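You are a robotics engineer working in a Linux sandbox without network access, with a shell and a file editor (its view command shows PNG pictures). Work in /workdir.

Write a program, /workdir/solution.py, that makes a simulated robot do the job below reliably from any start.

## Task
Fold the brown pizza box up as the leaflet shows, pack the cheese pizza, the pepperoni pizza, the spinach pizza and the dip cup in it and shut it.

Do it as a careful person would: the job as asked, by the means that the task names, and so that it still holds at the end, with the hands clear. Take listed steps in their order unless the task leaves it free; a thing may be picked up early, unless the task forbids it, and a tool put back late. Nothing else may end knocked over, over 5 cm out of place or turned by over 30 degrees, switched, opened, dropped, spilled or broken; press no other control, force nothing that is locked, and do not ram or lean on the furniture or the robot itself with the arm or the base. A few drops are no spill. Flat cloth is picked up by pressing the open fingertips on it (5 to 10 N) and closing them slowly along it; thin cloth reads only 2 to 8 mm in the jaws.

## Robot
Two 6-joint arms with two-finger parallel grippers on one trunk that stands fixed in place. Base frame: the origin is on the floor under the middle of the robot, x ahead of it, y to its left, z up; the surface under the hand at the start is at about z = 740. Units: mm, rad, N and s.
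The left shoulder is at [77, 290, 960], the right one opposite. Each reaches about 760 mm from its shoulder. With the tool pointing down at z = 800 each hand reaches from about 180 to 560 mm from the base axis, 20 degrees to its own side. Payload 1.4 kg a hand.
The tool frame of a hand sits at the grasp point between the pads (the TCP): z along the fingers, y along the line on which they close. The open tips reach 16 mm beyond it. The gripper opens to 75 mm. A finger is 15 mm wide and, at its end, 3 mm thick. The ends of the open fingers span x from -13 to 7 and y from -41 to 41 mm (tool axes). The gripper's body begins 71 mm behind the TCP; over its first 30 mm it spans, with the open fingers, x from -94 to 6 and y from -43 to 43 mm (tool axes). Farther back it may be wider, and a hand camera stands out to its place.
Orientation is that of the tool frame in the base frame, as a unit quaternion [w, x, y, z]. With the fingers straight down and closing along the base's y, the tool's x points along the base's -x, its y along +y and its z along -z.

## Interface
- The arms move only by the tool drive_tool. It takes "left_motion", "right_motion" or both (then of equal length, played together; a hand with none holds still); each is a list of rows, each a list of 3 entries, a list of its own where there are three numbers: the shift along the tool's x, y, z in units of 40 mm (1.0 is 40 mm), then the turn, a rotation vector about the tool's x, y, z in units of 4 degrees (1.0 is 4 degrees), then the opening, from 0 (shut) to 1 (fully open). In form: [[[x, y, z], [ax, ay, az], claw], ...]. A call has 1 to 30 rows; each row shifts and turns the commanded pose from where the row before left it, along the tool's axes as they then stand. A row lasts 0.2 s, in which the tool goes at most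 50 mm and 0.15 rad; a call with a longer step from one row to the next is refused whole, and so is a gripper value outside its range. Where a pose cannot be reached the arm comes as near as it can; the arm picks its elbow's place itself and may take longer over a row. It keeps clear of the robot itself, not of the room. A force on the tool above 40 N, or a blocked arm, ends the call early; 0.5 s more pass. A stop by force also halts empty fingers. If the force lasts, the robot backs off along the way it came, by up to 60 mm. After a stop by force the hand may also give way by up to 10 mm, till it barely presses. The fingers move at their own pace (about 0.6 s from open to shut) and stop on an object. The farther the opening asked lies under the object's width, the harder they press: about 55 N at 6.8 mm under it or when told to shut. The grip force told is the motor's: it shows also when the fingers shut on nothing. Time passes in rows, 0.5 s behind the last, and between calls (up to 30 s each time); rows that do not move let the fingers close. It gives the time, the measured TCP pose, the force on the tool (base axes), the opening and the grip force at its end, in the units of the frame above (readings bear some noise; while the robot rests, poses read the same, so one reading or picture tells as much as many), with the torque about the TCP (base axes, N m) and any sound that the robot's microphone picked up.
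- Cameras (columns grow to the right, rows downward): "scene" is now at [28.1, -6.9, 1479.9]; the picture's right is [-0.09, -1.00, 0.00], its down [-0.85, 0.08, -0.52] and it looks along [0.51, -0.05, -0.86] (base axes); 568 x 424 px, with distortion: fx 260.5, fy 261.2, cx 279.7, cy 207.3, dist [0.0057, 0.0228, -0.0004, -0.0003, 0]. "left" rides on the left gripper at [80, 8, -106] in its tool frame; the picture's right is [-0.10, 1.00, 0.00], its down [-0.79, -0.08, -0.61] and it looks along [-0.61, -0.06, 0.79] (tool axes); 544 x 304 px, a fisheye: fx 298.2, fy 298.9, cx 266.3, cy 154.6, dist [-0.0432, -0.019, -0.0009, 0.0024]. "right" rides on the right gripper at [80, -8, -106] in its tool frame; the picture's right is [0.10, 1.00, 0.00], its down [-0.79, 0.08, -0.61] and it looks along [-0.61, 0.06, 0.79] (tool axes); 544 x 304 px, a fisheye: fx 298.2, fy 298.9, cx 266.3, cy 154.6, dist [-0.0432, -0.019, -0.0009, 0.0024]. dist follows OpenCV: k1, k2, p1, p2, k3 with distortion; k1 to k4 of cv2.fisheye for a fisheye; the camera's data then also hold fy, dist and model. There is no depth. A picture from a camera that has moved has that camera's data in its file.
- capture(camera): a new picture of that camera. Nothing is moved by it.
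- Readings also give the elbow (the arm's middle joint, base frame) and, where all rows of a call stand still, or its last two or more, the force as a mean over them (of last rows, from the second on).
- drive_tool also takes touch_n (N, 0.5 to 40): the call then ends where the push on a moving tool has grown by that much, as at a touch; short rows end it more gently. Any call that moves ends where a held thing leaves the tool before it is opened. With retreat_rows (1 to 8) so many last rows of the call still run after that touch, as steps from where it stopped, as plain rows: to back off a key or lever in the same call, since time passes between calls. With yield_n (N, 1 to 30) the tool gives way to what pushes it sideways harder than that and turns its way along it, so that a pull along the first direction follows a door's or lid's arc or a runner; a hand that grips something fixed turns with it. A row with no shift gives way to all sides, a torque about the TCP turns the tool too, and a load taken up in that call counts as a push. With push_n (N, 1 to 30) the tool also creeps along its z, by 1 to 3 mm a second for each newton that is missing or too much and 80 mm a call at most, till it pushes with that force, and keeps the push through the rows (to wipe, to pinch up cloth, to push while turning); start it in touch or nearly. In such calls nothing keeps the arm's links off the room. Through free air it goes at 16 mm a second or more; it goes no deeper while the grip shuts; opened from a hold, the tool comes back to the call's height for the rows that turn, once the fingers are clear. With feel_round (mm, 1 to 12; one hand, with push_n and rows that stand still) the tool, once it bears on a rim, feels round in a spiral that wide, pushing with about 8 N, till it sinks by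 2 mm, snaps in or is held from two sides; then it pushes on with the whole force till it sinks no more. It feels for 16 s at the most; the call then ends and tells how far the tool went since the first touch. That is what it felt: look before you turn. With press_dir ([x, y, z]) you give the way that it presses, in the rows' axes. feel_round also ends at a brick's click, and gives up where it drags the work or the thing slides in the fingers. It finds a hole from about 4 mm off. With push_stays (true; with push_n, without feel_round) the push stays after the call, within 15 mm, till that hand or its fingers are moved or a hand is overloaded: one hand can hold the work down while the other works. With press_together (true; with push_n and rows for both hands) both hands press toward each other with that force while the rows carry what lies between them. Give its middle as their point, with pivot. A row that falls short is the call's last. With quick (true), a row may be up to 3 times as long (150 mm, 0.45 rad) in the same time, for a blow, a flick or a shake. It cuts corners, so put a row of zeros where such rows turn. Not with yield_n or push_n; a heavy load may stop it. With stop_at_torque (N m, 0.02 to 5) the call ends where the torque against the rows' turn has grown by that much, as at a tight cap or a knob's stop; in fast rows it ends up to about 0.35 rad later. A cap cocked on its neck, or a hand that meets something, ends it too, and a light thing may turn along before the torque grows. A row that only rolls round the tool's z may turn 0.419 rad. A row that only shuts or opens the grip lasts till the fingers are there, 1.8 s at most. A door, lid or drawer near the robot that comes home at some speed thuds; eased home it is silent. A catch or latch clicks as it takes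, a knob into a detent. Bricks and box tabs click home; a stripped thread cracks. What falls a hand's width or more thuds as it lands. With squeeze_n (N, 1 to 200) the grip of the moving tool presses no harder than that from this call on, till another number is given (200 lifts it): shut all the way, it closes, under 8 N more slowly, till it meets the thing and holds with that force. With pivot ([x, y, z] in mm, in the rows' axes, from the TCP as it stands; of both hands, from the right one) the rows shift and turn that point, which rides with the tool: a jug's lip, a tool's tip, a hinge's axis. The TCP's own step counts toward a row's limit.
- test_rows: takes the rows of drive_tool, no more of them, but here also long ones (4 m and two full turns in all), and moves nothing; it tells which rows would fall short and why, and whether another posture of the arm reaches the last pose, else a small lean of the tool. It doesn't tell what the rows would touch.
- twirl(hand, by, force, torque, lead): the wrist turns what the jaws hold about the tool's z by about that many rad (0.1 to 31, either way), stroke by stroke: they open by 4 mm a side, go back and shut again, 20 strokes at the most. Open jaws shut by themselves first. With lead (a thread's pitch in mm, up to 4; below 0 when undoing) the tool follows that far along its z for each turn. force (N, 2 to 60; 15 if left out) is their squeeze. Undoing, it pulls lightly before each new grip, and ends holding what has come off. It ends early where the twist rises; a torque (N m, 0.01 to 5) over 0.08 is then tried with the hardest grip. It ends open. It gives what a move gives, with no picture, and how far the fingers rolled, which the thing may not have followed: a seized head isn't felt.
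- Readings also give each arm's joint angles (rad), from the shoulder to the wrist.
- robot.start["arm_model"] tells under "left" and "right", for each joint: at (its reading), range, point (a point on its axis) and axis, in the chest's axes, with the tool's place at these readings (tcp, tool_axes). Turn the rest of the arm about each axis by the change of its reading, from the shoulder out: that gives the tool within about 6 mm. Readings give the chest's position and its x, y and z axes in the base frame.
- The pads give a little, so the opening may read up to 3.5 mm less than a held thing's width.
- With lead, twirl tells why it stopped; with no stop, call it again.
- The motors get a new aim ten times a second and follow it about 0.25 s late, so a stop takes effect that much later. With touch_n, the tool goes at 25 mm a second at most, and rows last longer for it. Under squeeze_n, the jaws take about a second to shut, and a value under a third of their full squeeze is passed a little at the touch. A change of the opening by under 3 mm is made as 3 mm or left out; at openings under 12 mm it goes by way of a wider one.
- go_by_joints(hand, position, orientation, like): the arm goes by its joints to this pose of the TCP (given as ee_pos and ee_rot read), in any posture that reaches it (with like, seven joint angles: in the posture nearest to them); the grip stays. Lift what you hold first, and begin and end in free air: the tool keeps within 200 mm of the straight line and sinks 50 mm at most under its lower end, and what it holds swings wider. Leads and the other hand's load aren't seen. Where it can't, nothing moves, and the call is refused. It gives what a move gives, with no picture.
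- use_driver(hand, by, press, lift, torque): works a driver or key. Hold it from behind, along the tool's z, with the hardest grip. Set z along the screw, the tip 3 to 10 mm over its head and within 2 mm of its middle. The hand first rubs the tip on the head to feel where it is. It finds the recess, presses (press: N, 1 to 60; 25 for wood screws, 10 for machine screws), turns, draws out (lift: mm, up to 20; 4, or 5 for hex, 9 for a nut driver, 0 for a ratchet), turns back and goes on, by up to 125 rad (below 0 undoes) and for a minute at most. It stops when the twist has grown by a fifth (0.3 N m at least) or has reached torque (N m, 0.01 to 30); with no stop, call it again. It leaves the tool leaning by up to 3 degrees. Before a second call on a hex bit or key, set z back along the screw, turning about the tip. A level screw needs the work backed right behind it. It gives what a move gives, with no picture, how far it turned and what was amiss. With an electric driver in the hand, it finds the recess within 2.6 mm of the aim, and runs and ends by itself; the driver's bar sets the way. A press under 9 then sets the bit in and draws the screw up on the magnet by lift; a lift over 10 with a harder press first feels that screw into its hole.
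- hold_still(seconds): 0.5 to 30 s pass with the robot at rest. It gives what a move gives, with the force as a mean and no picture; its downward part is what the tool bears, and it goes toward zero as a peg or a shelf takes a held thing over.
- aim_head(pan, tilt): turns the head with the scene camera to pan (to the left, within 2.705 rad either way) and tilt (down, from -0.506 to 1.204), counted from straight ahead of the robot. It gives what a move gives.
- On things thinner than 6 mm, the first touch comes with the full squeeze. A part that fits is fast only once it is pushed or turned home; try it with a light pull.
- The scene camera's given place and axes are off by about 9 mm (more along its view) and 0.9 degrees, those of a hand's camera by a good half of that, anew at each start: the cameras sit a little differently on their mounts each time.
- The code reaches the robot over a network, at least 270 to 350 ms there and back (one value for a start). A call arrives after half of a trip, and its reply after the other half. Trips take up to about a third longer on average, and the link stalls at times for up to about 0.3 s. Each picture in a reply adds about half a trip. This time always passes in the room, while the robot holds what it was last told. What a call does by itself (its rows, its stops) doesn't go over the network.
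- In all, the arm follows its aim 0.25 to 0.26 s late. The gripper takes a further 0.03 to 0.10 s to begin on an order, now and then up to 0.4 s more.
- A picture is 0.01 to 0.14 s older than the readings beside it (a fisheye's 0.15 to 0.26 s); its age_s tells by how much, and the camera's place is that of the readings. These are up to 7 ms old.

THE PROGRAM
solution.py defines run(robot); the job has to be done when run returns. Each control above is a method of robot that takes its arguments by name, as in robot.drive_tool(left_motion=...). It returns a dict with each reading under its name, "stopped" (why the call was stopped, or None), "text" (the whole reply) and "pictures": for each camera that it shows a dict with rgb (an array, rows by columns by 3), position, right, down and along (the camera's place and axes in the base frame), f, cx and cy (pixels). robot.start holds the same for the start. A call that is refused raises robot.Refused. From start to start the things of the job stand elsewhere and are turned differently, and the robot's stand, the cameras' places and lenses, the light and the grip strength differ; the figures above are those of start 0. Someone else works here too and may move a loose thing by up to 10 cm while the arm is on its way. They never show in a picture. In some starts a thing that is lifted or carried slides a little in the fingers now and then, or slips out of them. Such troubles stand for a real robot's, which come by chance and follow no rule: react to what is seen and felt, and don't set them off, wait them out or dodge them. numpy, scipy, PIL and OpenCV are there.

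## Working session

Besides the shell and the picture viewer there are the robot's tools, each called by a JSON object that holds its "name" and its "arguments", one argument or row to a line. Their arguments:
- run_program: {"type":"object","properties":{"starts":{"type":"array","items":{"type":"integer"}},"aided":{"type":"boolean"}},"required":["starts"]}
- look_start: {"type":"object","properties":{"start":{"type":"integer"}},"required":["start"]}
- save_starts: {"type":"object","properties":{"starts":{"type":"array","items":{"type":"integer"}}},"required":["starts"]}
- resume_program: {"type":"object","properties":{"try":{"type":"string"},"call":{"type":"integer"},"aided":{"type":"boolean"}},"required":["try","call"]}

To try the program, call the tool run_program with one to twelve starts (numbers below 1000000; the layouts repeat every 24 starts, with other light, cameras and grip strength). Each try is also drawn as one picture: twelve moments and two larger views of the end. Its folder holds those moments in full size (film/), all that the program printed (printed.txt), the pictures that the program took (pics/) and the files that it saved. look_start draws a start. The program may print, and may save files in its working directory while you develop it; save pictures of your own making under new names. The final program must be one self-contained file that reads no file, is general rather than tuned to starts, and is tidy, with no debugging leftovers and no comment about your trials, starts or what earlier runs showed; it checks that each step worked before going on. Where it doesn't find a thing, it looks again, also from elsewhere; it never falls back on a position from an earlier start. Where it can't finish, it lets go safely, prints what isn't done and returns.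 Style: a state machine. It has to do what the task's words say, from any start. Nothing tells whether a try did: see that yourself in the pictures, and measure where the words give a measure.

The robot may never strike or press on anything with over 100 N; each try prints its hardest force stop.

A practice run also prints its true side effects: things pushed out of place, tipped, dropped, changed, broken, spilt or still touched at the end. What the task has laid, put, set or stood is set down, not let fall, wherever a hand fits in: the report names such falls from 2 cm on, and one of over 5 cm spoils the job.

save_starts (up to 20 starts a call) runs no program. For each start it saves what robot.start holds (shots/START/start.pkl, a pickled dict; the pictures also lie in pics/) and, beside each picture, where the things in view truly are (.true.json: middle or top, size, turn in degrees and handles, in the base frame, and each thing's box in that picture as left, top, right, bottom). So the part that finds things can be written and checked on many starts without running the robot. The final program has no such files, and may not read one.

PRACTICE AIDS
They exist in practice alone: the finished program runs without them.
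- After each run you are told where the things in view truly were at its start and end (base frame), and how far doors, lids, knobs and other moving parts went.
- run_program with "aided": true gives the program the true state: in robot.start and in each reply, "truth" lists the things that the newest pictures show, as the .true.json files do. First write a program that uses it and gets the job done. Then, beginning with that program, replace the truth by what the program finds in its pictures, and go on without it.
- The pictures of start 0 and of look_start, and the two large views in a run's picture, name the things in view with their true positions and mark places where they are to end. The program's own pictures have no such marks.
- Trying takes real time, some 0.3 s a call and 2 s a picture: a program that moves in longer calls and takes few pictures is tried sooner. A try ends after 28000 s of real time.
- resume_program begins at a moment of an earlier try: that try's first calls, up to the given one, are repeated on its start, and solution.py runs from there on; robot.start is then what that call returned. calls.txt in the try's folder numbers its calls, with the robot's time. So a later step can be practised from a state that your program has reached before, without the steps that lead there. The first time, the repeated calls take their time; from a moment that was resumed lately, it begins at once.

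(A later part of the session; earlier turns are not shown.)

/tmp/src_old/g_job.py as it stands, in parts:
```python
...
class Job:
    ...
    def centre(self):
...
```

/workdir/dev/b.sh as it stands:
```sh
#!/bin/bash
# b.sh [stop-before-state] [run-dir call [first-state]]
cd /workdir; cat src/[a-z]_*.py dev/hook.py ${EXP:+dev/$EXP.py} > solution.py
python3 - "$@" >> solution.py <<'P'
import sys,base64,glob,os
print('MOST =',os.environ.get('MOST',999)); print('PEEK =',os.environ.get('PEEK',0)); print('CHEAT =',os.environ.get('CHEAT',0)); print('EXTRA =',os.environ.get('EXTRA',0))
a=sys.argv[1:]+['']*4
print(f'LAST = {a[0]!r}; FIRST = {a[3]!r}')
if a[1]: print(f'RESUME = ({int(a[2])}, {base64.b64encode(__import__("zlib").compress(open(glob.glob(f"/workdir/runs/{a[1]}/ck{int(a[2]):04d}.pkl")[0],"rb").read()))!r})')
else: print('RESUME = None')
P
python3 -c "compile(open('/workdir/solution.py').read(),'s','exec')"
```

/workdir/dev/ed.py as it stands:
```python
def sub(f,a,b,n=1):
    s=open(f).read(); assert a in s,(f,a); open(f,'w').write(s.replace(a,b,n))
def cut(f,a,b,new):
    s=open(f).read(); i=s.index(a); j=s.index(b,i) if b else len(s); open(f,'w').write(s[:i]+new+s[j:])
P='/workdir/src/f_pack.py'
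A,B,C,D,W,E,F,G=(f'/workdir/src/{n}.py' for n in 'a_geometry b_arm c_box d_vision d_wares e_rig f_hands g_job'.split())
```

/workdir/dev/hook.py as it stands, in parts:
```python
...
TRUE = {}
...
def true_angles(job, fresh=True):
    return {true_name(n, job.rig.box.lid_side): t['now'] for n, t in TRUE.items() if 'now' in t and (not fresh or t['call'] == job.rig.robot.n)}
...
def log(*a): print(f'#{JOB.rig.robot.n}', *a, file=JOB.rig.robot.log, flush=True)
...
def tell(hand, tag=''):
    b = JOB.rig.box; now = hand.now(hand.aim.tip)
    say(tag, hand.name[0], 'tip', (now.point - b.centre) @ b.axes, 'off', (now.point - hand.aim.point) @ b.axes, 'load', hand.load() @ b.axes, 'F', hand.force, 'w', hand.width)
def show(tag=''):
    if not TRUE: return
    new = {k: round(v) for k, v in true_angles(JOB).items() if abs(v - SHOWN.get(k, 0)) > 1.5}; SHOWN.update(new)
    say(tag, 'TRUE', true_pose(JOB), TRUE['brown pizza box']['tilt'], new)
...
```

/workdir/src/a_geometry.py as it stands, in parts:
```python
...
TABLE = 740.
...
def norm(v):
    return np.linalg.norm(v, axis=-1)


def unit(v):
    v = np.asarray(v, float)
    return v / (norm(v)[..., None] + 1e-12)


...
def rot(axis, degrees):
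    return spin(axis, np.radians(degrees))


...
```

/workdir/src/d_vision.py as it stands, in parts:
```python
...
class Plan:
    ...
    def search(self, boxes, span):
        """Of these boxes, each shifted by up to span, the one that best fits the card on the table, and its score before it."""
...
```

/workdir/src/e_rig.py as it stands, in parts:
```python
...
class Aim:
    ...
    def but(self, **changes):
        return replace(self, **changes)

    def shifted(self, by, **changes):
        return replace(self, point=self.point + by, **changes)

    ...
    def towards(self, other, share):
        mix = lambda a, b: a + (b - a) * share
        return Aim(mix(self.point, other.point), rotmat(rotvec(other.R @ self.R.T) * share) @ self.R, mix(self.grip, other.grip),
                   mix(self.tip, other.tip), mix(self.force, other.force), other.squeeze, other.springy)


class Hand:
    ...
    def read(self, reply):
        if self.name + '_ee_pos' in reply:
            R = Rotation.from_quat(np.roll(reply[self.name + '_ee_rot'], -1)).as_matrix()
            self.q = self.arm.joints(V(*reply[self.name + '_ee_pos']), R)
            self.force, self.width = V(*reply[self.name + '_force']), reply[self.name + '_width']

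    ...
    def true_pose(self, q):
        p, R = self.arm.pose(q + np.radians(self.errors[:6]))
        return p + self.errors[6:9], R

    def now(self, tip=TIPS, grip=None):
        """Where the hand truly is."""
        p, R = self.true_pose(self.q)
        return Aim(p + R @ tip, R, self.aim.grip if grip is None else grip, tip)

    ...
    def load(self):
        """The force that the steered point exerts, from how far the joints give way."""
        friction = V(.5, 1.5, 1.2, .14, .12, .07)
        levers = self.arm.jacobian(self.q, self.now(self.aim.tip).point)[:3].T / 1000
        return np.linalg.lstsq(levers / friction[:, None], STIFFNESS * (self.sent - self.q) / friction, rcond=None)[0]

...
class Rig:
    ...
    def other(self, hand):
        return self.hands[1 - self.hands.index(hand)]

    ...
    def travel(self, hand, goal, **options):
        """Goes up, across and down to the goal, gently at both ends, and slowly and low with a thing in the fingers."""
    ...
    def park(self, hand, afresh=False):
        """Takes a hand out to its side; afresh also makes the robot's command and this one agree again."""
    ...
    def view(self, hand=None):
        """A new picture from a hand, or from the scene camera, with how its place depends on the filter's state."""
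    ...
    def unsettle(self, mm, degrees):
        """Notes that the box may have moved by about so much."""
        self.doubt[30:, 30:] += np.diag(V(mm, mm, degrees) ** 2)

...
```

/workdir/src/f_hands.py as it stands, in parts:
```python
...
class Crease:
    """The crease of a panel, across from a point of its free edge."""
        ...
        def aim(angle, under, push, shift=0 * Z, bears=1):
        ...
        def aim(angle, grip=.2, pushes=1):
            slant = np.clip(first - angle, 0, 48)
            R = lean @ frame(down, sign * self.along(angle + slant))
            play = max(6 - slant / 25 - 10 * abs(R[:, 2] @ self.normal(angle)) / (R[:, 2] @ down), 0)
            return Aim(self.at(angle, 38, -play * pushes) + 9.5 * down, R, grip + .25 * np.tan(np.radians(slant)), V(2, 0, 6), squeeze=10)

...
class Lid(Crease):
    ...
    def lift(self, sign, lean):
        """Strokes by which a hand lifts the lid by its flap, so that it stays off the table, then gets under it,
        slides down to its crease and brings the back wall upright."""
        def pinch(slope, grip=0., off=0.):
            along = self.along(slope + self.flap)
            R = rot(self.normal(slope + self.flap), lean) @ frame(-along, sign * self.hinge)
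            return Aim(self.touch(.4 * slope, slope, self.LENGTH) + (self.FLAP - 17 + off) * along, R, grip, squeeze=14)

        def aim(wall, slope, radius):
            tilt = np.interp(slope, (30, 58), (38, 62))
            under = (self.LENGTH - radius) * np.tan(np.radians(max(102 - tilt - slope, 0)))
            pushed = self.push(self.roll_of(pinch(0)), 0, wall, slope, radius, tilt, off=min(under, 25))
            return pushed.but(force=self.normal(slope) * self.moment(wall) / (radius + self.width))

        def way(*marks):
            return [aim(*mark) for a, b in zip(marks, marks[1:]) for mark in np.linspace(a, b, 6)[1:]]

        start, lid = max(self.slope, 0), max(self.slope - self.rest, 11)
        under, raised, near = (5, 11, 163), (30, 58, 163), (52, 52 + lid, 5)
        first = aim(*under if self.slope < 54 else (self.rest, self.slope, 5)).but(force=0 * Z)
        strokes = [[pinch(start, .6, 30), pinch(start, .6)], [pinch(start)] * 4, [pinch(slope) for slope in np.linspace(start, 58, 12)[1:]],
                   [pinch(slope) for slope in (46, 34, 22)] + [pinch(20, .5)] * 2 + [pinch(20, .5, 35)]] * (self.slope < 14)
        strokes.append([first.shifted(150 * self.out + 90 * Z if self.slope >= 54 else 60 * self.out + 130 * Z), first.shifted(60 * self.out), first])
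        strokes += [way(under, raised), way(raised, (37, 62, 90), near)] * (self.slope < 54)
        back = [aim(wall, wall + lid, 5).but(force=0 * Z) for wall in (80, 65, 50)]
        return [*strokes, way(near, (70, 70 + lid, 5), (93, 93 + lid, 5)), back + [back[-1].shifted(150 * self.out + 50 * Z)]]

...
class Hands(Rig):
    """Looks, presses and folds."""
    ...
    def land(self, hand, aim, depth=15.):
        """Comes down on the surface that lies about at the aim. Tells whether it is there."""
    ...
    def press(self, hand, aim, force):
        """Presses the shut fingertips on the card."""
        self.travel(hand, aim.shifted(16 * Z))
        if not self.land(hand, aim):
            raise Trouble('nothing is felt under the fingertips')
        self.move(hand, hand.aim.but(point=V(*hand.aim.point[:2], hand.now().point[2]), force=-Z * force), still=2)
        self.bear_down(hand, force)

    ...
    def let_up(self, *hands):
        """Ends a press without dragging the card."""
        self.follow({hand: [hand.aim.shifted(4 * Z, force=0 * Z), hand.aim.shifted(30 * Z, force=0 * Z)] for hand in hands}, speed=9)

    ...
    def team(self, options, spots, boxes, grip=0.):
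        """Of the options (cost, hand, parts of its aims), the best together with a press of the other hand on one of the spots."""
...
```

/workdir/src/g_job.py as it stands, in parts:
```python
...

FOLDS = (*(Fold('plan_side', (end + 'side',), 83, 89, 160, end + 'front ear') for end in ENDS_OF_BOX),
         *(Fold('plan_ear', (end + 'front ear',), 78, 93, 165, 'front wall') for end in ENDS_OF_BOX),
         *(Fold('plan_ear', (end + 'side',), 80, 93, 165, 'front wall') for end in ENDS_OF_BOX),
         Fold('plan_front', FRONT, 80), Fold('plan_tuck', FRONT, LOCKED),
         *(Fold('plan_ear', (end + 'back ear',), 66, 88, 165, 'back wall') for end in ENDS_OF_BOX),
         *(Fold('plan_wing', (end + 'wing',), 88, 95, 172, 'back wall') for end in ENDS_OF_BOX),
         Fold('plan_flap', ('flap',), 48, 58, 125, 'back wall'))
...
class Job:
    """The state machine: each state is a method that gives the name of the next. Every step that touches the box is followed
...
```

```bash
cd /workdir; cat > dev/x.sh <<'E'
#!/bin/bash
# x.sh run from to : working lines, no holder
awk -F'[# ]' -v a=$2 -v b=$3 '$2>=a && $2<=b' /workdir/runs/$1/detail.txt | grep -v "fit \|whereab\|withdraw\|let_up\|look_from\|press \|bear_down\|{}" | grep -v "bend .*f \[[^]]*-\(27\|20\|18\|16\|15\)\. *\] load" | awk '/ land /{l=$0; next} {if(l){print l; l=""} print}' | sed "s/TRUE \[[^]]*\] [0-9]* //; s/\[ */[/g; s/  */ /g; s/\. / /g; s/\.\]/]/g; s/ \]/]/g; s/ bend / /; s/ aim / /; s/-0 /0 /g; s/'//g; s/ {.*chee.*//; s/ w [0-9.]* *$//" | cut -c1-${W:-150}
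E
chmod +x dev/x.sh; dev/x.sh 085_start6 66 92; echo; dev/x.sh 085_start6 121 145; echo; dev/x.sh 085_start6 175 235
```

```text
#67 place [395 -36 740] 24 36 330.0 716.0
#67 == side t=149
#67 team 4.2 right [148 -60 0] [-0.19, 0.25, -0.95] holder [-35 -80 3] [0.65, -0.25, -0.72]
#79 land r [148 -59.9 -6.1] off [0.6 -0.6 5.6] f [0 0 0] load [0.9 0.3 -7.3] F [5.2 2.6 8.3]
#80 r [148 -59.9 -0.5] off [-0.5 0.1 -0.1] f [0 0 -7] load [-0.2 -0.2 -7.4] F [6.3 2.6 8.2]
#81 r [140 -59.9 -0.5] off [-9 1.3 -3.3] f [-22 -2.6 -7] load [-20.3 -3.9 -4.3] F [8.7 -1.4 8.5]
#82 r [146.4 -59.9 17.7] off [-0.1 3.2 1.5] f [0 0 0] load [0.4 -1 -1.8] F [-10.2 -3.6 0.2]
#83 r [148.3 -59.9 -0.5] off [-6 0.7 0.1] f [0 0 -7] load [1.4 -0.5 -8.1] F [-6.7 -2.9 7.1]
#84 r [139.4 -59.9 -0.5] off [-6.9 2.4 -1] f [-12 -1.4 -7] load [-10.1 -2.5 -6.8] F [1.5 -1.1 8.2]
#85 r [128.6 -59.9 22.8] off [-38.4 -9.7 1.6] f [-9.4 -1.2 7.1] load [0.7 0.3 3.3] F [9.2 2.9 -2]
#86 r [128.6 -59.9 22.8] off [-3.1 1.1 0.3] f [0 0 0] load [1.2 -0.4 -1.5] F [-3.3 -2 -1.5]

#122 place [395 -36 740] 24 33 330.0 712.0
#122 == side t=295
#122 team 5.2 right [148 -60 0] [-0.18, 0.26, -0.95] holder [-35 -80 3] [0.65, -0.25, -0.72]
#135 land r [148 -59.9 -6.1] off [0.6 -1.8 5.3] f [0 0 0] load [0.4 0.5 -6.4] F [-4 -1.8 6.1]
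#136 r [148 -59.9 -0.7] off [0 -1.9 0.1] f [0 0 -7] load [-0.7 0.3 -6.8] F [6.4 2.5 9.2]
#137 r [140 -59.9 -0.7] off [-8.1 0 -3.1] f [-22 -2.5 -7] load [-20.2 -3.2 -4.8] F [15.7 1.5 7.8]
#138 r [146.4 -59.9 17.4] off [-0.1 1.9 2.3] f [0 0 0] load [0.4 -0.6 -2.7] F [-9.3 -3.9 0.2]
#139 r [148.3 -59.9 -0.7] off [-5.8 -0.4 0] f [0 0 -7] load [1.2 -0.2 -7.6] F [-9.1 -4.6 6.5]
#140 r [139.4 -59.9 -0.7] off [-6.4 1.7 -1.1] f [-12 -1.4 -7] load [-10.3 -2.3 -6.5] F [2.7 -1.6 6.5]
#141 r [128.6 -59.9 22.6] off [-38.1 -9.8 2.9] f [-9.4 -1.2 7.1] load [0.7 0.3 1.4] F [8.6 3.2 -1.2]
#142 r [128.6 -59.9 22.6] off [-3.1 0.9 0.4] f [0 0 0] load [0.7 -0.5 -0.7] F [-5.3 -1.6 0]

#176 place [395 -42 740] 21 68 334.0 720.0
#176 == side t=440
#176 team 4.7 right [148 -30 0] [-0.16, 0.27, -0.95] holder [-20 -60 3] [0.65, -0.25, -0.72]
#188 land r [148 -30 -6.1] off [0.7 -2.4 5.2] f [0 0 0] load [1.3 1.3 -7.8] F [-7.6 -3.7 4.9]
#189 r [148 -29.9 -0.8] off [0 -2.3 -0] f [0 0 -7] load [0.4 0.9 -7.8] F [4.7 2.3 7.6]
#190 r [140 -29.9 -0.8] off [-13.4 -2 -2.7] f [-22 -4.2 -7] load [-18.7 -4.6 -6] F [17.8 4.5 10.4]
#191 r [146.4 -29.9 17.4] off [-0.2 1.9 2.8] f [0 0 0] load [1.1 -0.2 -3.8] F [-4.1 -1.3 0.8]
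#192 r [148.3 -29.9 -0.8] off [-4.2 -2.2 0.2] f [0 0 -7] load [1 0.5 -7.3] F [-3 -1.1 7.2]
#193 r [139.4 -29.9 -0.8] off [-5.8 -0.8 -1.3] f [-12 -2.3 -7] load [-10.4 -2.3 -6.4] F [10.3 2.5 9.9]
#194 r [128.6 -29.9 22.5] off [-36.9 -13.7 1.2] f [-9.4 -1.9 7.1] load [0.6 0.8 2.9] F [1 -1.1 -3.8]
#195 r [128.6 -29.9 22.5] off [-1.9 0.6 0] f [0 0 0] load [1.1 0.1 -0.4] F [-0.5 1.3 -1]
#202 place [395 -36 740] 24 149 330.0 712.0
#210 got 1/0 2/1 1/0
#210 == side t=537
#210 team 5.8 right [148 30 0] [-0.13, 0.29, -0.95] holder [10 20 3] [0.49, 0.25, -0.84]
#222 land r [147.9 30.1 -4.4] off [0.4 -0.8 4.5] f [0 0 0] load [1 0.9 -7.3] F [-3 -3.6 5.3]
#223 r [147.9 30.1 0] off [-0.1 -1.1 -0.4] f [0 0 -7] load [0.1 0.3 -7.5] F [-0.7 -1.5 5.3]
#224 r [139.9 30.1 0] off [-10.2 0 -2.6] f [-22 -1.7 -7] load [-19.1 -2.9 -7] F [13.1 -2 7.4]
#225 r [146.4 30.1 18.2] off [-1.7 0 2.8] f [0 0 0] load [1.2 0.3 -3.9] F [-4.2 -4 0.9]
#226 r [148.2 30.1 0] off [-6.4 -2.3 -0.2] f [0 0 -7] load [1.4 0.1 -7.9] F [1.7 2.7 9]
#227 r [139.3 30.1 0] off [-8.7 -0.2 -0.5] f [-12 -0.9 -7] load [-9.7 -1.7 -8.4] F [10.5 3.1 8.9]
#228 r [128.5 30.1 23.4] off [-7.5 -0.3 -0.4] f [-9.4 -0.8 7.1] load [-6.6 -0.7 5.5] F [11.5 4.7 -2.7]
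#229 r [103.1 30.1 37.3] off [-6.3 -0.9 -1] f [-6.9 -0.8 3.1] load [-4.7 -0.4 3.2] F [9.1 3.6 -0.5]
#230 r [89.1 30.1 37.2] off [-4.6 -1 -0.7] f [-6.9 -0.9 0.5] load [-5.2 -0.5 0.4] F [9.4 3.4 2.8]
#231 r [79.2 30.1 32.6] off [-10.3 -1.6 -2.7] f [-6.9 -1 -2.9] load [-4.1 -1.2 -0.7] F [7.2 4.2 2.2]
#232 r [70.8 30.1 26.7] off [-6.4 -1.5 -1.1] f [-5.4 -0.9 -6.5] load [-3.5 -0.7 -6.5] F [5.9 2.8 8.5]
#233 r [64.6 30.1 20.1] off [-1.8 -1.5 1.8] f [-3.4 -0.6 -8.4] load [-2.5 0.1 -12.1] F [2.8 -0.3 14.9]
#234 r [64.6 30.1 20.1] off [-6.8 -3.5 -2.2] f [-7.3 -1.4 -16.4] load [-6.1 -1.5 -14.7] F [6 0.8 17.2]
#235 over {far front ear: -30, far back ear: -30, far side: 148}
```

```bash
cd /workdir; cat > dev/pry.py <<'E'
import re,sys,glob
import numpy as np
for d in sorted(sum((glob.glob(f'/workdir/runs/{a}_start*') for a in sys.argv[1:]),[])):
    L=open(d+'/detail.txt').read().split('\n'); team=''
    for i,l in enumerate(L):
        if ' team ' in l: team=l
        if '==' in l: step=l.split()[2]
        m=re.search(r'bend (.) aim \[(.*?)\] off \[(.*?)\] f \[(.*?)\] load \[(.*?)\]',l)
        if m and step in('side','wing','flap'):
            f=np.array(m[4].split(),float)
            if np.hypot(f[0],f[1])>20 and f[2]>-10:
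                h=re.search(r'off \[(.*?)\]',L[i+1]); 
                got=next(x for x in L[i:] if ' got ' in x); a=int(re.search(r'got -?\d+/(-?\d+)',got)[1])
                t=re.sub(r'\s+',' ',team.split(' ',3)[3]).replace('. ',' ').replace('[ ','[')
                n=lambda s: ' '.join(f'{float(x):.0f}' for x in s.split())
                print(d[-7:].strip('_star'),l.split()[0],step,'OK ' if a>45 else f'X{a:2d}',t.replace('holder ','').replace(',','').replace('0.','.'),'off',n(m[3]),'ld',n(m[5]),'h',n(h[1]))
E
python3 dev/pry.py 084 085 | sort -k3,3 -k4,4 -s | cut -c1-140
```

```text
0 #454 flap OK  left [-0 375 .] [.26 -.18 -.95] [-0 195 3.] [.42 .17 -.89] off -4 -6 2 ld 1 -20 -12 h -7 1 -1
1 #461 flap OK  left [30 375 .] [.26 -.18 -.95] [0 195 3.] [.25 .25 -.94] off -7 -6 -0 ld -3 -20 -11 h -6 7 1
10 #496 flap OK  left [-30 375 .] [.26 -.18 -.95] [-40 210 3.] [.25 .48 -.84] off -2 -3 0 ld 1 -20 -21 h -2 1 -0
13 #523 flap OK  left [-0 375 .] [.25 -.19 -.95] [-0 195 3.] [.25 .48 -.84] off -2 -7 1 ld 1 -20 -12 h -3 1 -1
21 #420 flap OK  right [0 375 .] [.26 .18 -.95] [-0 210 3.] [.25 -.48 -.84] off -4 -6 0 ld 0 -20 -9 h -6 1 -2
22 #625 flap OK  left [-0 375 .] [.26 -.19 -.95] [-20 195 3.] [.25 .25 -.94] off -4 -8 0 ld -2 -19 -9 h -5 2 -1
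6 #676 flap OK  left [-30 375 .] [.26 -.18 -.95] [-40 195 3.] [.25 .48 -.84] off -6 0 -0 ld 0 -22 -15 h -5 10 2
7 #549 flap OK  left [-30 375 .] [.26 -.19 -.95] [-40 195 3.] [.25 .48 -.84] off -2 -4 0 ld -1 -20 -14 h -4 3 -0
0 #83 side OK  right [148 -60 .] [-.19 .26 -.95] [-35 -40 3.] [.17 -.52 -.84] off -11 1 -3 ld -20 1 -2 h 6 5 -1
2 #100 side OK  right [148 -60 .] [-.19 .48 -.86] [-35 -20 3.] [.17 -.52 -.84] off -7 2 -3 ld -20 3 0 h 4 3 0
2 #140 side OK  right [-148 60 .] [.19 .26 -.95] [35 80 3.] [-.33 -.57 -.75] off 7 -1 1 ld 20 4 -10 h -9 1 -2
20 #155 side OK  left [148 -60 .] [-.18 -.26 -.95] [-35 -80 3.] [.48 .25 -.84] off -11 -2 -4 ld -20 -3 -3 h 1 4 -3
20 #192 side OK  left [-148 30 .] [.2 -.25 -.95] [20 60 3.] [-.33 .57 -.75] off 8 -2 2 ld 20 6 -12 h -10 2 -3
1 #102 side OK  right [148 -60 .] [-.19 .48 -.86] [-35 -40 3.] [.52 -.17 -.84] off -9 -0 -4 ld -21 1 -1 h 1 1 0
10 #80 side OK  right [148 -60 .] [-.19 .48 -.86] [-35 -40 3.] [.33 -.17 -.93] off -10 -0 -2 ld -20 1 -1 h 1 1 -3
10 #117 side OK  left [-148 0 .] [.19 -.48 -.86] [35 -20 3.] [-.0 .35 -.94] off 9 7 0 ld 19 -7 -11 h -12 -2 -5
13 #80 side OK  right [148 -30 .] [-.19 .48 -.86] [-35 20 3.] [.52 -.17 -.84] off -8 2 -3 ld -20 4 -1 h -0 3 -2
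21 #104 side OK  left [148 -30 .] [-.19 -.48 -.86] [-35 -0 3.] [.17 .52 -.84] off -8 -1 -3 ld -21 3 -2 h 3 4 -1
22 #60 side OK  right [148 -60 .] [-.16 .27 -.95] [-35 -80 3.] [.52 -.17 -.84] off -4 -1 -3 ld -21 -2 -4 h 3 2 -2
3 #83 side OK  right [148 -60 .] [-.18 .48 -.86] [-35 -20 3.] [.17 -.52 -.84] off -10 1 -3 ld -19 3 -1 h 3 3 -0
6 #224 side OK  right [148 30 .] [-.13 .29 -.95] [10 20 3.] [.49 .25 -.84] off -10 -0 -3 ld -19 -3 -7 h -0 1 -2
7 #187 side OK  right [148 -30 .] [-.18 .05 -.98] [-35 -60 3.] [.48 -.25 -.84] off -10 -3 -2 ld -19 -4 -8 h 2 4 -3
20 #102 side X 0 left [148 -60 .] [-.19 -.26 -.95] [-35 -80 3.] [.65 .25 -.72] off -11 -2 -3 ld -19 -3 -4 h 6 2 -2
22 #97 side X 3 right [-148 -30 .] [.21 .24 -.95] [20 0 3.] [-.33 -.57 -.75] off 9 1 2 ld 19 5 -8 h -9 2 -4
6 #81 side X 0 right [148 -60 .] [-.19 .25 -.95] [-35 -80 3.] [.65 -.25 -.72] off -9 1 -3 ld -20 -4 -4 h 6 4 -3
6 #137 side X 0 right [148 -60 .] [-.18 .26 -.95] [-35 -80 3.] [.65 -.25 -.72] off -8 0 -3 ld -20 -3 -5 h 4 5 -3
6 #190 side X 0 right [148 -30 .] [-.16 .27 -.95] [-20 -60 3.] [.65 -.25 -.72] off -13 -2 -3 ld -19 -5 -6 h 4 4 -3
7 #99 side X 0 right [148 -60 .] [-.19 .26 -.95] [-35 -80 3.] [.65 -.25 -.72] off -12 -2 -4 ld -20 -3 -3 h 5 4 -2
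7 #153 side X 0 right [148 -60 .] [-.18 .26 -.95] [-35 -80 3.] [.65 -.25 -.72] off -11 -1 -4 ld -19 -3 -4 h 4 5 -2
13 #115 side X14 left [-148 -30 .] [.19 -.48 -.86] [35 -80 3.] [.17 .63 -.75] off 9 4 2 ld 20 -9 -12 h -10 -2 -5
0 #376 wing OK  left [135.7 240 0 ] [-.18 -.26 -.95] [-35 250 3.] [.52 .17 -.84] off -7 5 -3 ld -22 1 -2 h 2 -3 -2
1 #352 wing OK  left [135.7 215 0 ] [-.17 -.48 -.86] [-35 230 3.] [.52 .17 -.84] off -8 2 -4 ld -21 3 -0 h 2 -3 -5
10 #338 wing OK  left [135.7 290 0 ] [-.19 .02 -.98] [-35 270 3.] [.17 .52 -.84] off -7 -6 -4 ld -22 1 0 h 5 -4 -1
13 #355 wing OK  left [135.7 290 0 ] [-.19 -.48 -.86] [-35 290 3.] [.52 .17 -.84] off -8 0 -4 ld -21 1 -1 h 0 -2 -3
13 #451 wing OK  right [-135.7 290 0 ] [.19 .48 -.86] [35 310 3.] [.25 -.65 -.72] off 13 -7 1 ld 19 6 -12 h -11 -1 -4
21 #352 wing OK  right [135.7 265 0 ] [-.19 -.01 -.98] [-35 250 3.] [.17 -.52 -.84] off -6 -3 -4 ld -21 0 -2 h 6 -3 0
22 #445 wing OK  left [135.7 215 0 ] [-.19 .02 -.98] [-20 190 3.] [.17 .52 -.84] off -8 -4 -3 ld -21 -2 -3 h 5 -5 -3
3 #415 wing OK  left [135.7 265 0 ] [-.19 .02 -.98] [-35 250 3.] [.17 .52 -.84] off -9 -5 -3 ld -21 1 -4 h 5 -5 -1
6 #539 wing OK  left [135.7 215 0 ] [-.18 -.26 -.95] [-35 230 3.] [.63 .17 -.75] off -9 3 -4 ld -21 1 -2 h 1 0 -3
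7 #478 wing OK  left [135.7 215 0 ] [-.19 -.26 -.95] [-35 230 3.] [.63 .17 -.75] off -5 0 -3 ld -21 2 -2 h 2 -2 -2
0 #335 wing X 2 left [135.7 290 0 ] [-.19 -.26 -.95] [-35 310 3.] [.63 .17 -.75] off -8 5 -3 ld -20 1 -3 h 3 -5 -6
10 #375 wing X 3 right [-135.7 265 0 ] [.19 .48 -.86] [20 310 3.] [-.17 -.52 -.84] off 12 -5 2 ld 19 12 -17 h -6 -0 -3
13 #394 wing X 0 left [-135.7 265 0 ] [.18 -.48 -.86] [35 210 3.] [.25 .48 -.84] off 84 -22 31 ld -2 4 10 h -12 0 -6
13 #422 wing X 0 left [-135.7 265 0 ] [.18 -.48 -.86] [35 210 3.] [.25 .48 -.84] off 87 -21 32 ld 0 1 2 h -13 -1 -8
10 #407 wing X19 right [-135.7 265 0 ] [.17 .48 -.86] [20 310 3.] [-.17 -.52 -.84] off 9 -4 2 ld 20 11 -16 h -7 0 -1
22 #539 wing X33 right [-135.7 265 0 ] [.19 .48 -.86] [35 310 3.] [.25 -.48 -.84] off 11 -3 1 ld 19 7 -10 h -12 -1 -5
```

```bash
cd /workdir; cat > dev/e_pry.py <<'E'
_work = Hands.work
def work(self, hand, aims, **o):
    if len(aims) == 10 and norm(aims[0].force[:2]) > 24:
        self.view(hand); show('pushed')
        for a in [hand.aim.towards(aims[0], .5)] + list(aims[:3]):
            _work(self, hand, [a], **o); self.view(hand); tell(hand, 'pry'); tell(self.other(hand), 'hold'); show('pry')
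        raise SystemError('end')
    _work(self, hand, aims, **o)
Hands.work = work
E
EXP=e_pry MOST=1 dev/b.sh "" 085_start6 67
```

```text
(no output)
```

{"name": "resume_program", "arguments": {
  "try": "085_start6",
  "call": 67,
  "aided": true
}}

```text
start 6: the program ran to its end; ended at 194 s after 23 calls; force stops 0; side effects: pizza box is still touched; picture: runs/086_start6/film.png
truly, at the start (base frame, mm): brown pizza box middle [503.0, -32.0, 741.0], turned -16.0 degrees; cheese pizza middle [511.0, 449.0, 760.0], turned 54.0 degrees; brown pizza box inside top [503.0, -30.0, 743.0], turned -16.0 degrees; pepperoni pizza middle [588.0, -313.0, 760.0], turned 142.0 degrees; spinach pizza middle [430.0, 508.0, 760.0], turned 134.0 degrees; dip cup middle [490.0, -334.0, 762.0], turned 102.0 degrees; brown pizza box left front ear middle [358.0, -118.0, 741.0], turned to -0.0 degrees (shut 90.0, open 0.0); brown pizza box left side middle [392.0, 0.0, 741.0], turned to 0.0 degrees (shut 90.0, open 0.0); brown pizza box wall top middle [462.0, -174.0, 741.0], turned to -0.0 degrees (shut 90.0, open 0.0); brown pizza box front wall middle [470.0, -148.0, 741.0], turned to -0.0 degrees (shut 90.0, open 0.0); brown pizza box inner wall middle [455.0, -200.0, 741.0], turned to 0.0 degrees (shut 90.0, open 0.0); serving board middle [471.0, 478.0, 746.0], turned 54.0 degrees; brown pizza box left back ear middle [425.0, 115.0, 741.0], turned to 0.0 degrees (shut 90.0, open 0.0); brown pizza box right front ear middle [580.0, -181.0, 741.0], turned to -0.0 degrees (shut 90.0, open 0.0); serving board middle [539.0, -324.0, 746.0], turned 102.0 degrees; brown pizza box back wall middle [536.0, 84.0, 741.0], turned to -0.0 degrees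 (shut 90.0, open 0.0)
truly, at the end (base frame, mm): brown pizza box middle [363.0, -30.0, 741.0], turned -5.0 degrees; cheese pizza middle [511.0, 449.0, 760.0], turned 54.0 degrees; brown pizza box inside top [363.0, -28.0, 743.0], turned -5.0 degrees; pepperoni pizza middle [588.0, -313.0, 760.0], turned 142.0 degrees; spinach pizza middle [430.0, 508.0, 760.0], turned 134.0 degrees; dip cup middle [490.0, -334.0, 762.0], turned 102.0 degrees; brown pizza box front wall middle [352.0, -150.0, 742.0], turned to 0.0 degrees (shut 90.0, open 0.0); brown pizza box wall top middle [350.0, -178.0, 742.0], turned to -0.0 degrees (shut 90.0, open 0.0); brown pizza box right front ear middle [467.0, -162.0, 742.0], turned to 0.0 degrees (shut 90.0, open 0.0); brown pizza box inner wall middle [348.0, -204.0, 742.0], turned to -0.0 degrees (shut 90.0, open 0.0); brown pizza box right side middle [478.0, -40.0, 741.0], turned to -0.0 degrees (shut 90.0, open 0.0); brown pizza box left front ear middle [237.0, -142.0, 741.0], turned to -0.1 degrees (shut 90.0, open 0.0); brown pizza box left side middle [248.0, -20.0, 742.0], turned to 0.0 degrees (shut 90.0, open 0.0); brown pizza box back wall middle [373.0, 90.0, 742.0], turned to 0.1 degrees (shut 90.0, open 0.0); brown pizza box right back ear middle [488.0, 80.0, 742.0], turned to 0.0 degrees (shut 90.0, open 0.0); brown pizza box left back ear middle [258.0, 100.0, 742.0], turned to 0.0 degrees (shut 90.0, open 0.0)
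truly, parts that move: brown pizza box left front ear turns from 90 (shut) to 0 (open) degrees: -0 at the start, -0.1 to -0 on the way, -0.1 at the end; brown pizza box left side turns from 90 (shut) to 0 (open) degrees: 0 at the start, 0 to 0 on the way, 0 at the end; brown pizza box wall top turns from 90 (shut) to 0 (open) degrees: -0 at the start, -0 to -0 on the way, -0 at the end; brown pizza box front wall turns from 90 (shut) to 0 (open) degrees: -0 at the start, -0 to -0 on the way, 0 at the end; brown pizza box inner wall turns from 90 (shut) to 0 (open) degrees: 0 at the start, 0 to 0 on the way, -0 at the end; brown pizza box left back ear turns from 90 (shut) to 0 (open) degrees: 0 at the start, 0 to 0 on the way, 0 at the end; brown pizza box right front ear turns from 90 (shut) to 0 (open) degrees: -0 at the start, -0 to -0 on the way, 0 at the end; brown pizza box back wall turns from 90 (shut) to 0 (open) degrees: -0 at the start, -0 to 0.1 on the way, 0.1 at the end
pushed TRUE [392. -33.   2.] 0 {}
pry r tip [129.7 -60.1  -1. ] off [-10.2  -0.2  -2.9] load [-21.6  -3.7   0.9] F [ 8.7 -1.5  1.7] w 75.0
hold l tip [-26.9 -74.9   0.6] off [ 8.   5.6 -2.2] load [  4.2   3.5 -20. ] F [-6.4 -2.5 19.5] w 0.0
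pry TRUE [386. -33.   0.] 0 {}
pry r tip [ 41.7 -84.6  18.6] off [-98.1 -24.7  14.6] load [-2.9 -0.1 -2.2] F [-0.7 -0.5  2. ] w 75.0
hold l tip [-22.4 -67.4   1.2] off [12.5 13.1 -1.6] load [  1.5   2.2 -17.8] F [-3.1 -1.1 13.6] w 0.0
pry TRUE [363. -30.  -5.] 0 {}
pry r tip [ 39.5 -84.3  21.1] off [-99.7 -24.4  12.9] load [-0.8  0.3  3.4] F [ 8.2  2.4 -2.5] w 75.0
hold l tip [-22.4 -67.4   1.2] off [12.5 13.1 -1.6] load [  1.5   2.2 -17.8] F [-2.5 -2.1 14.4] w 0.0
pry TRUE [363. -30.  -5.] 0 {}
pry r tip [ 39.7 -83.7  23.8] off [-98.6 -23.8  11.5] load [-0.5  0.3  4.7] F [ 5.6  1.7 -1.7] w 75.0
hold l tip [-22.5 -67.4   1. ] off [12.4 13.  -1.8] load [  1.7   2.2 -17.9] F [-4.1  0.6 16. ] w 0.0
pry TRUE [363. -30.  -5.] 0 {}
Traceback (most recent call last):
  File "solution.py", line 1893, in make_fold
    self.rig.bend(*plan)
    ~~~~~~~~~~~~~^^^^^^^
  File "solution.py", line 1499, in bend
    self.work(hand, aims, speed=5, squeeze_n=stroke[-1].squeeze)
    ~~~~~~~~~^^^^^^^^^^^^^^^^^^^^^^^^^^^^^^^^^^^^^^^^^^^^^^^^^^^
  File "solution.py", line 2131, in work
    raise SystemError('end')
SystemError: end
```

```bash
cd /workdir; sed -n 79,82p runs/085_start6/calls.txt | cut -c1-300; ls runs/085_start6/pics | head -8; cat runs/085_start6/pics/$(ls runs/085_start6/pics | grep json | sed -n 30p) | head -c 600; cat dev/ck.py
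```

```text
79 181.1 s drive_tool
80 182.6 s drive_tool
81 185.0 s drive_tool
82 190.0 s drive_tool
000_left.json
000_left.png
000_right.json
000_right.png
000_scene.json
000_scene.png
007_scene.json
007_scene.png
{"position": [30.4, -0.1, 1481.9], "right": [-0.0005, -1.0, 0.0], "down": [-0.8424, 0.0004, -0.5389], "along": [0.5389, -0.0003, -0.8424], "f": 259.3, "cx": 279.7, "cy": 207.3, "fy": 260.0, "dist": [0.0057, 0.0228, -0.0004, -0.0003, 0], "model": "radial", "age_s": 0.046}exec(open('/workdir/dev/off.py').read())
import io
def thing_named(n): return next(t for t in THINGS if t.name == n)
def ck(run,n):
    class Un(pickle.Unpickler):
        def persistent_load(s,k): return None if k=='robot' else globals()[k[1]]
    return Un(open(glob.glob(f'/workdir/runs/{run}/ck{int(n):04d}.pkl')[0],'rb')).load()
```

```bash
cd /workdir; python3 - <<'E'
exec(open('dev/ed.py').read())
sub(F,"[pinch(20, .5, 35)]] * (self.slope < 14)","[pinch(20, .5, 35)]] if self.slope < 14 else []")
sub(F,"        strokes += [way(under, raised), way(raised, (37, 62, 90), near)] * (self.slope < 54)","        strokes += [way(under, raised), way(raised, (37, 62, 90), near)] if self.slope < 54 else []")
E
cat > dev/e_pry.py <<'E'
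RND = np.random.default_rng()
PAD = [0]
_scoop = Crease.scoop
def scoop(self, sign, lean, end, hangs):
    s = _scoop(self, sign, lean, 60, False)
    turn = rot(np.cross(Z, self.out), PAD[0])
    s = [[a.but(R=turn @ a.R) for a in part] for part in s[:3]]
    return [s[0], s[1], s[2][:2] * 2]
Crease.scoop = scoop
Hands.variety = lambda s: RND.random() * 4
_st = Hands.stances
def stances(self, hand, points, costs, obstacles, avoid=None, limit=50., grip=0.):
    if sys._getframe(1).f_code.co_name == 'brace':
        pick = RND.random(len(Hands.AXES)) < .3; self.AXES, self.TILTS = Hands.AXES[pick], Hands.TILTS[pick] * RND.choice([1, .5])
    try: return _st(self, hand, points, costs, obstacles, avoid, limit, grip)
    finally: self.AXES, self.TILTS = Hands.AXES, Hands.TILTS
Hands.stances = stances
def choose(self):
    if self.rig.robot.clock > 1150: return None
    self.tries['s'] = self.tries['s'] + 1 if self.place else 0
    return 'shift' if self.place and self.tries['s'] % 3 else 'trial'
def trial(self):
    rig = self.rig; T = true_angles(self, False)
    folds = [f for f in FOLDS if f.plan in ('plan_side', 'plan_wing') and abs(T.get(f.creases[0], 0)) < 2 and (f.creases[0][0] == 'f' or rig.box.centre[0] - 160 > rig.table_edge)]
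    if not folds: return None
    self.fold = folds[RND.integers(len(folds))]; name = self.fold.creases[0]; PAD[0] = RND.choice([0, 0, -10, 10])
    try: hand, strokes, stance, press, _ = getattr(self, self.fold.plan)()
    finally: rig.outcomes = [{}]
    holder, first = rig.other(hand), strokes[0][0].but(force=0 * Z)
    rig.press(holder, stance, press)
    rig.travel(hand, first.shifted(22 * Z)); rig.land(hand, first)
    offset = (hand.now(first.tip).point[2] - TABLE) * Z
    rig.view(hand); p0 = true_pose(self); out = unit(-strokes[1][1].force * [1, 1, 0])
    for F in sorted(RND.choice([8, 12, 16, 21, 26], 3, replace=False)):
        speed = RND.choice([1.5, 5])
        def S(a, f): return a.shifted(offset, force=a.force[2] * Z - f * out)
        rig.work(hand, [S(strokes[0][0], 0)], speed=5)
        rig.work(hand, [S(strokes[1][0], 6), S(strokes[1][1], min(F, 22))], speed=5)
        top = strokes[2][0].towards(strokes[2][1], .4)
        rig.work(hand, [S(strokes[2][0], F), S(top, F)], speed=speed)
        ahead = (hand.aim.point - hand.now(hand.aim.tip).point) @ out; hl = holder.load()
        rig.view(hand); d = true_pose(self) - p0; A = true_angles(self).get(name, -9)
        log('TRIAL', name.replace(' ', '_'), hand.name, F, speed, PAD[0], round(A, 1), round(ahead, 1), round(norm(d[:2]), 1), round(hand.now(first.tip).point[2] - TABLE, 1), *first.R.round(2).ravel(), *stance.R.round(2).ravel(), *hl.round(1), *out.round(2))
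        if ahead > 22:
            rig.work(hand, [hand.aim.shifted(8 * Z, force=0 * Z)], speed=10); break
        rig.work(hand, [S(top, F / 2), S(strokes[2][0], 3), S(strokes[0][0], 0).shifted(3 * Z, force=0 * Z)], speed=5)
        if norm(d[:2]) > 2.5 or A > 13: break
    rig.unsettle(3, 1); rig.park(hand); rig.let_up(holder)
    return 'inspect'
Job.choose, Job.trial = choose, trial
Job.MOST_TROUBLES = 99
print = lambda *a, **k: __import__('builtins').print(*a, **k) if 'file' in k else None
E
EXP=e_pry dev/b.sh
```

```text
(no output)
```

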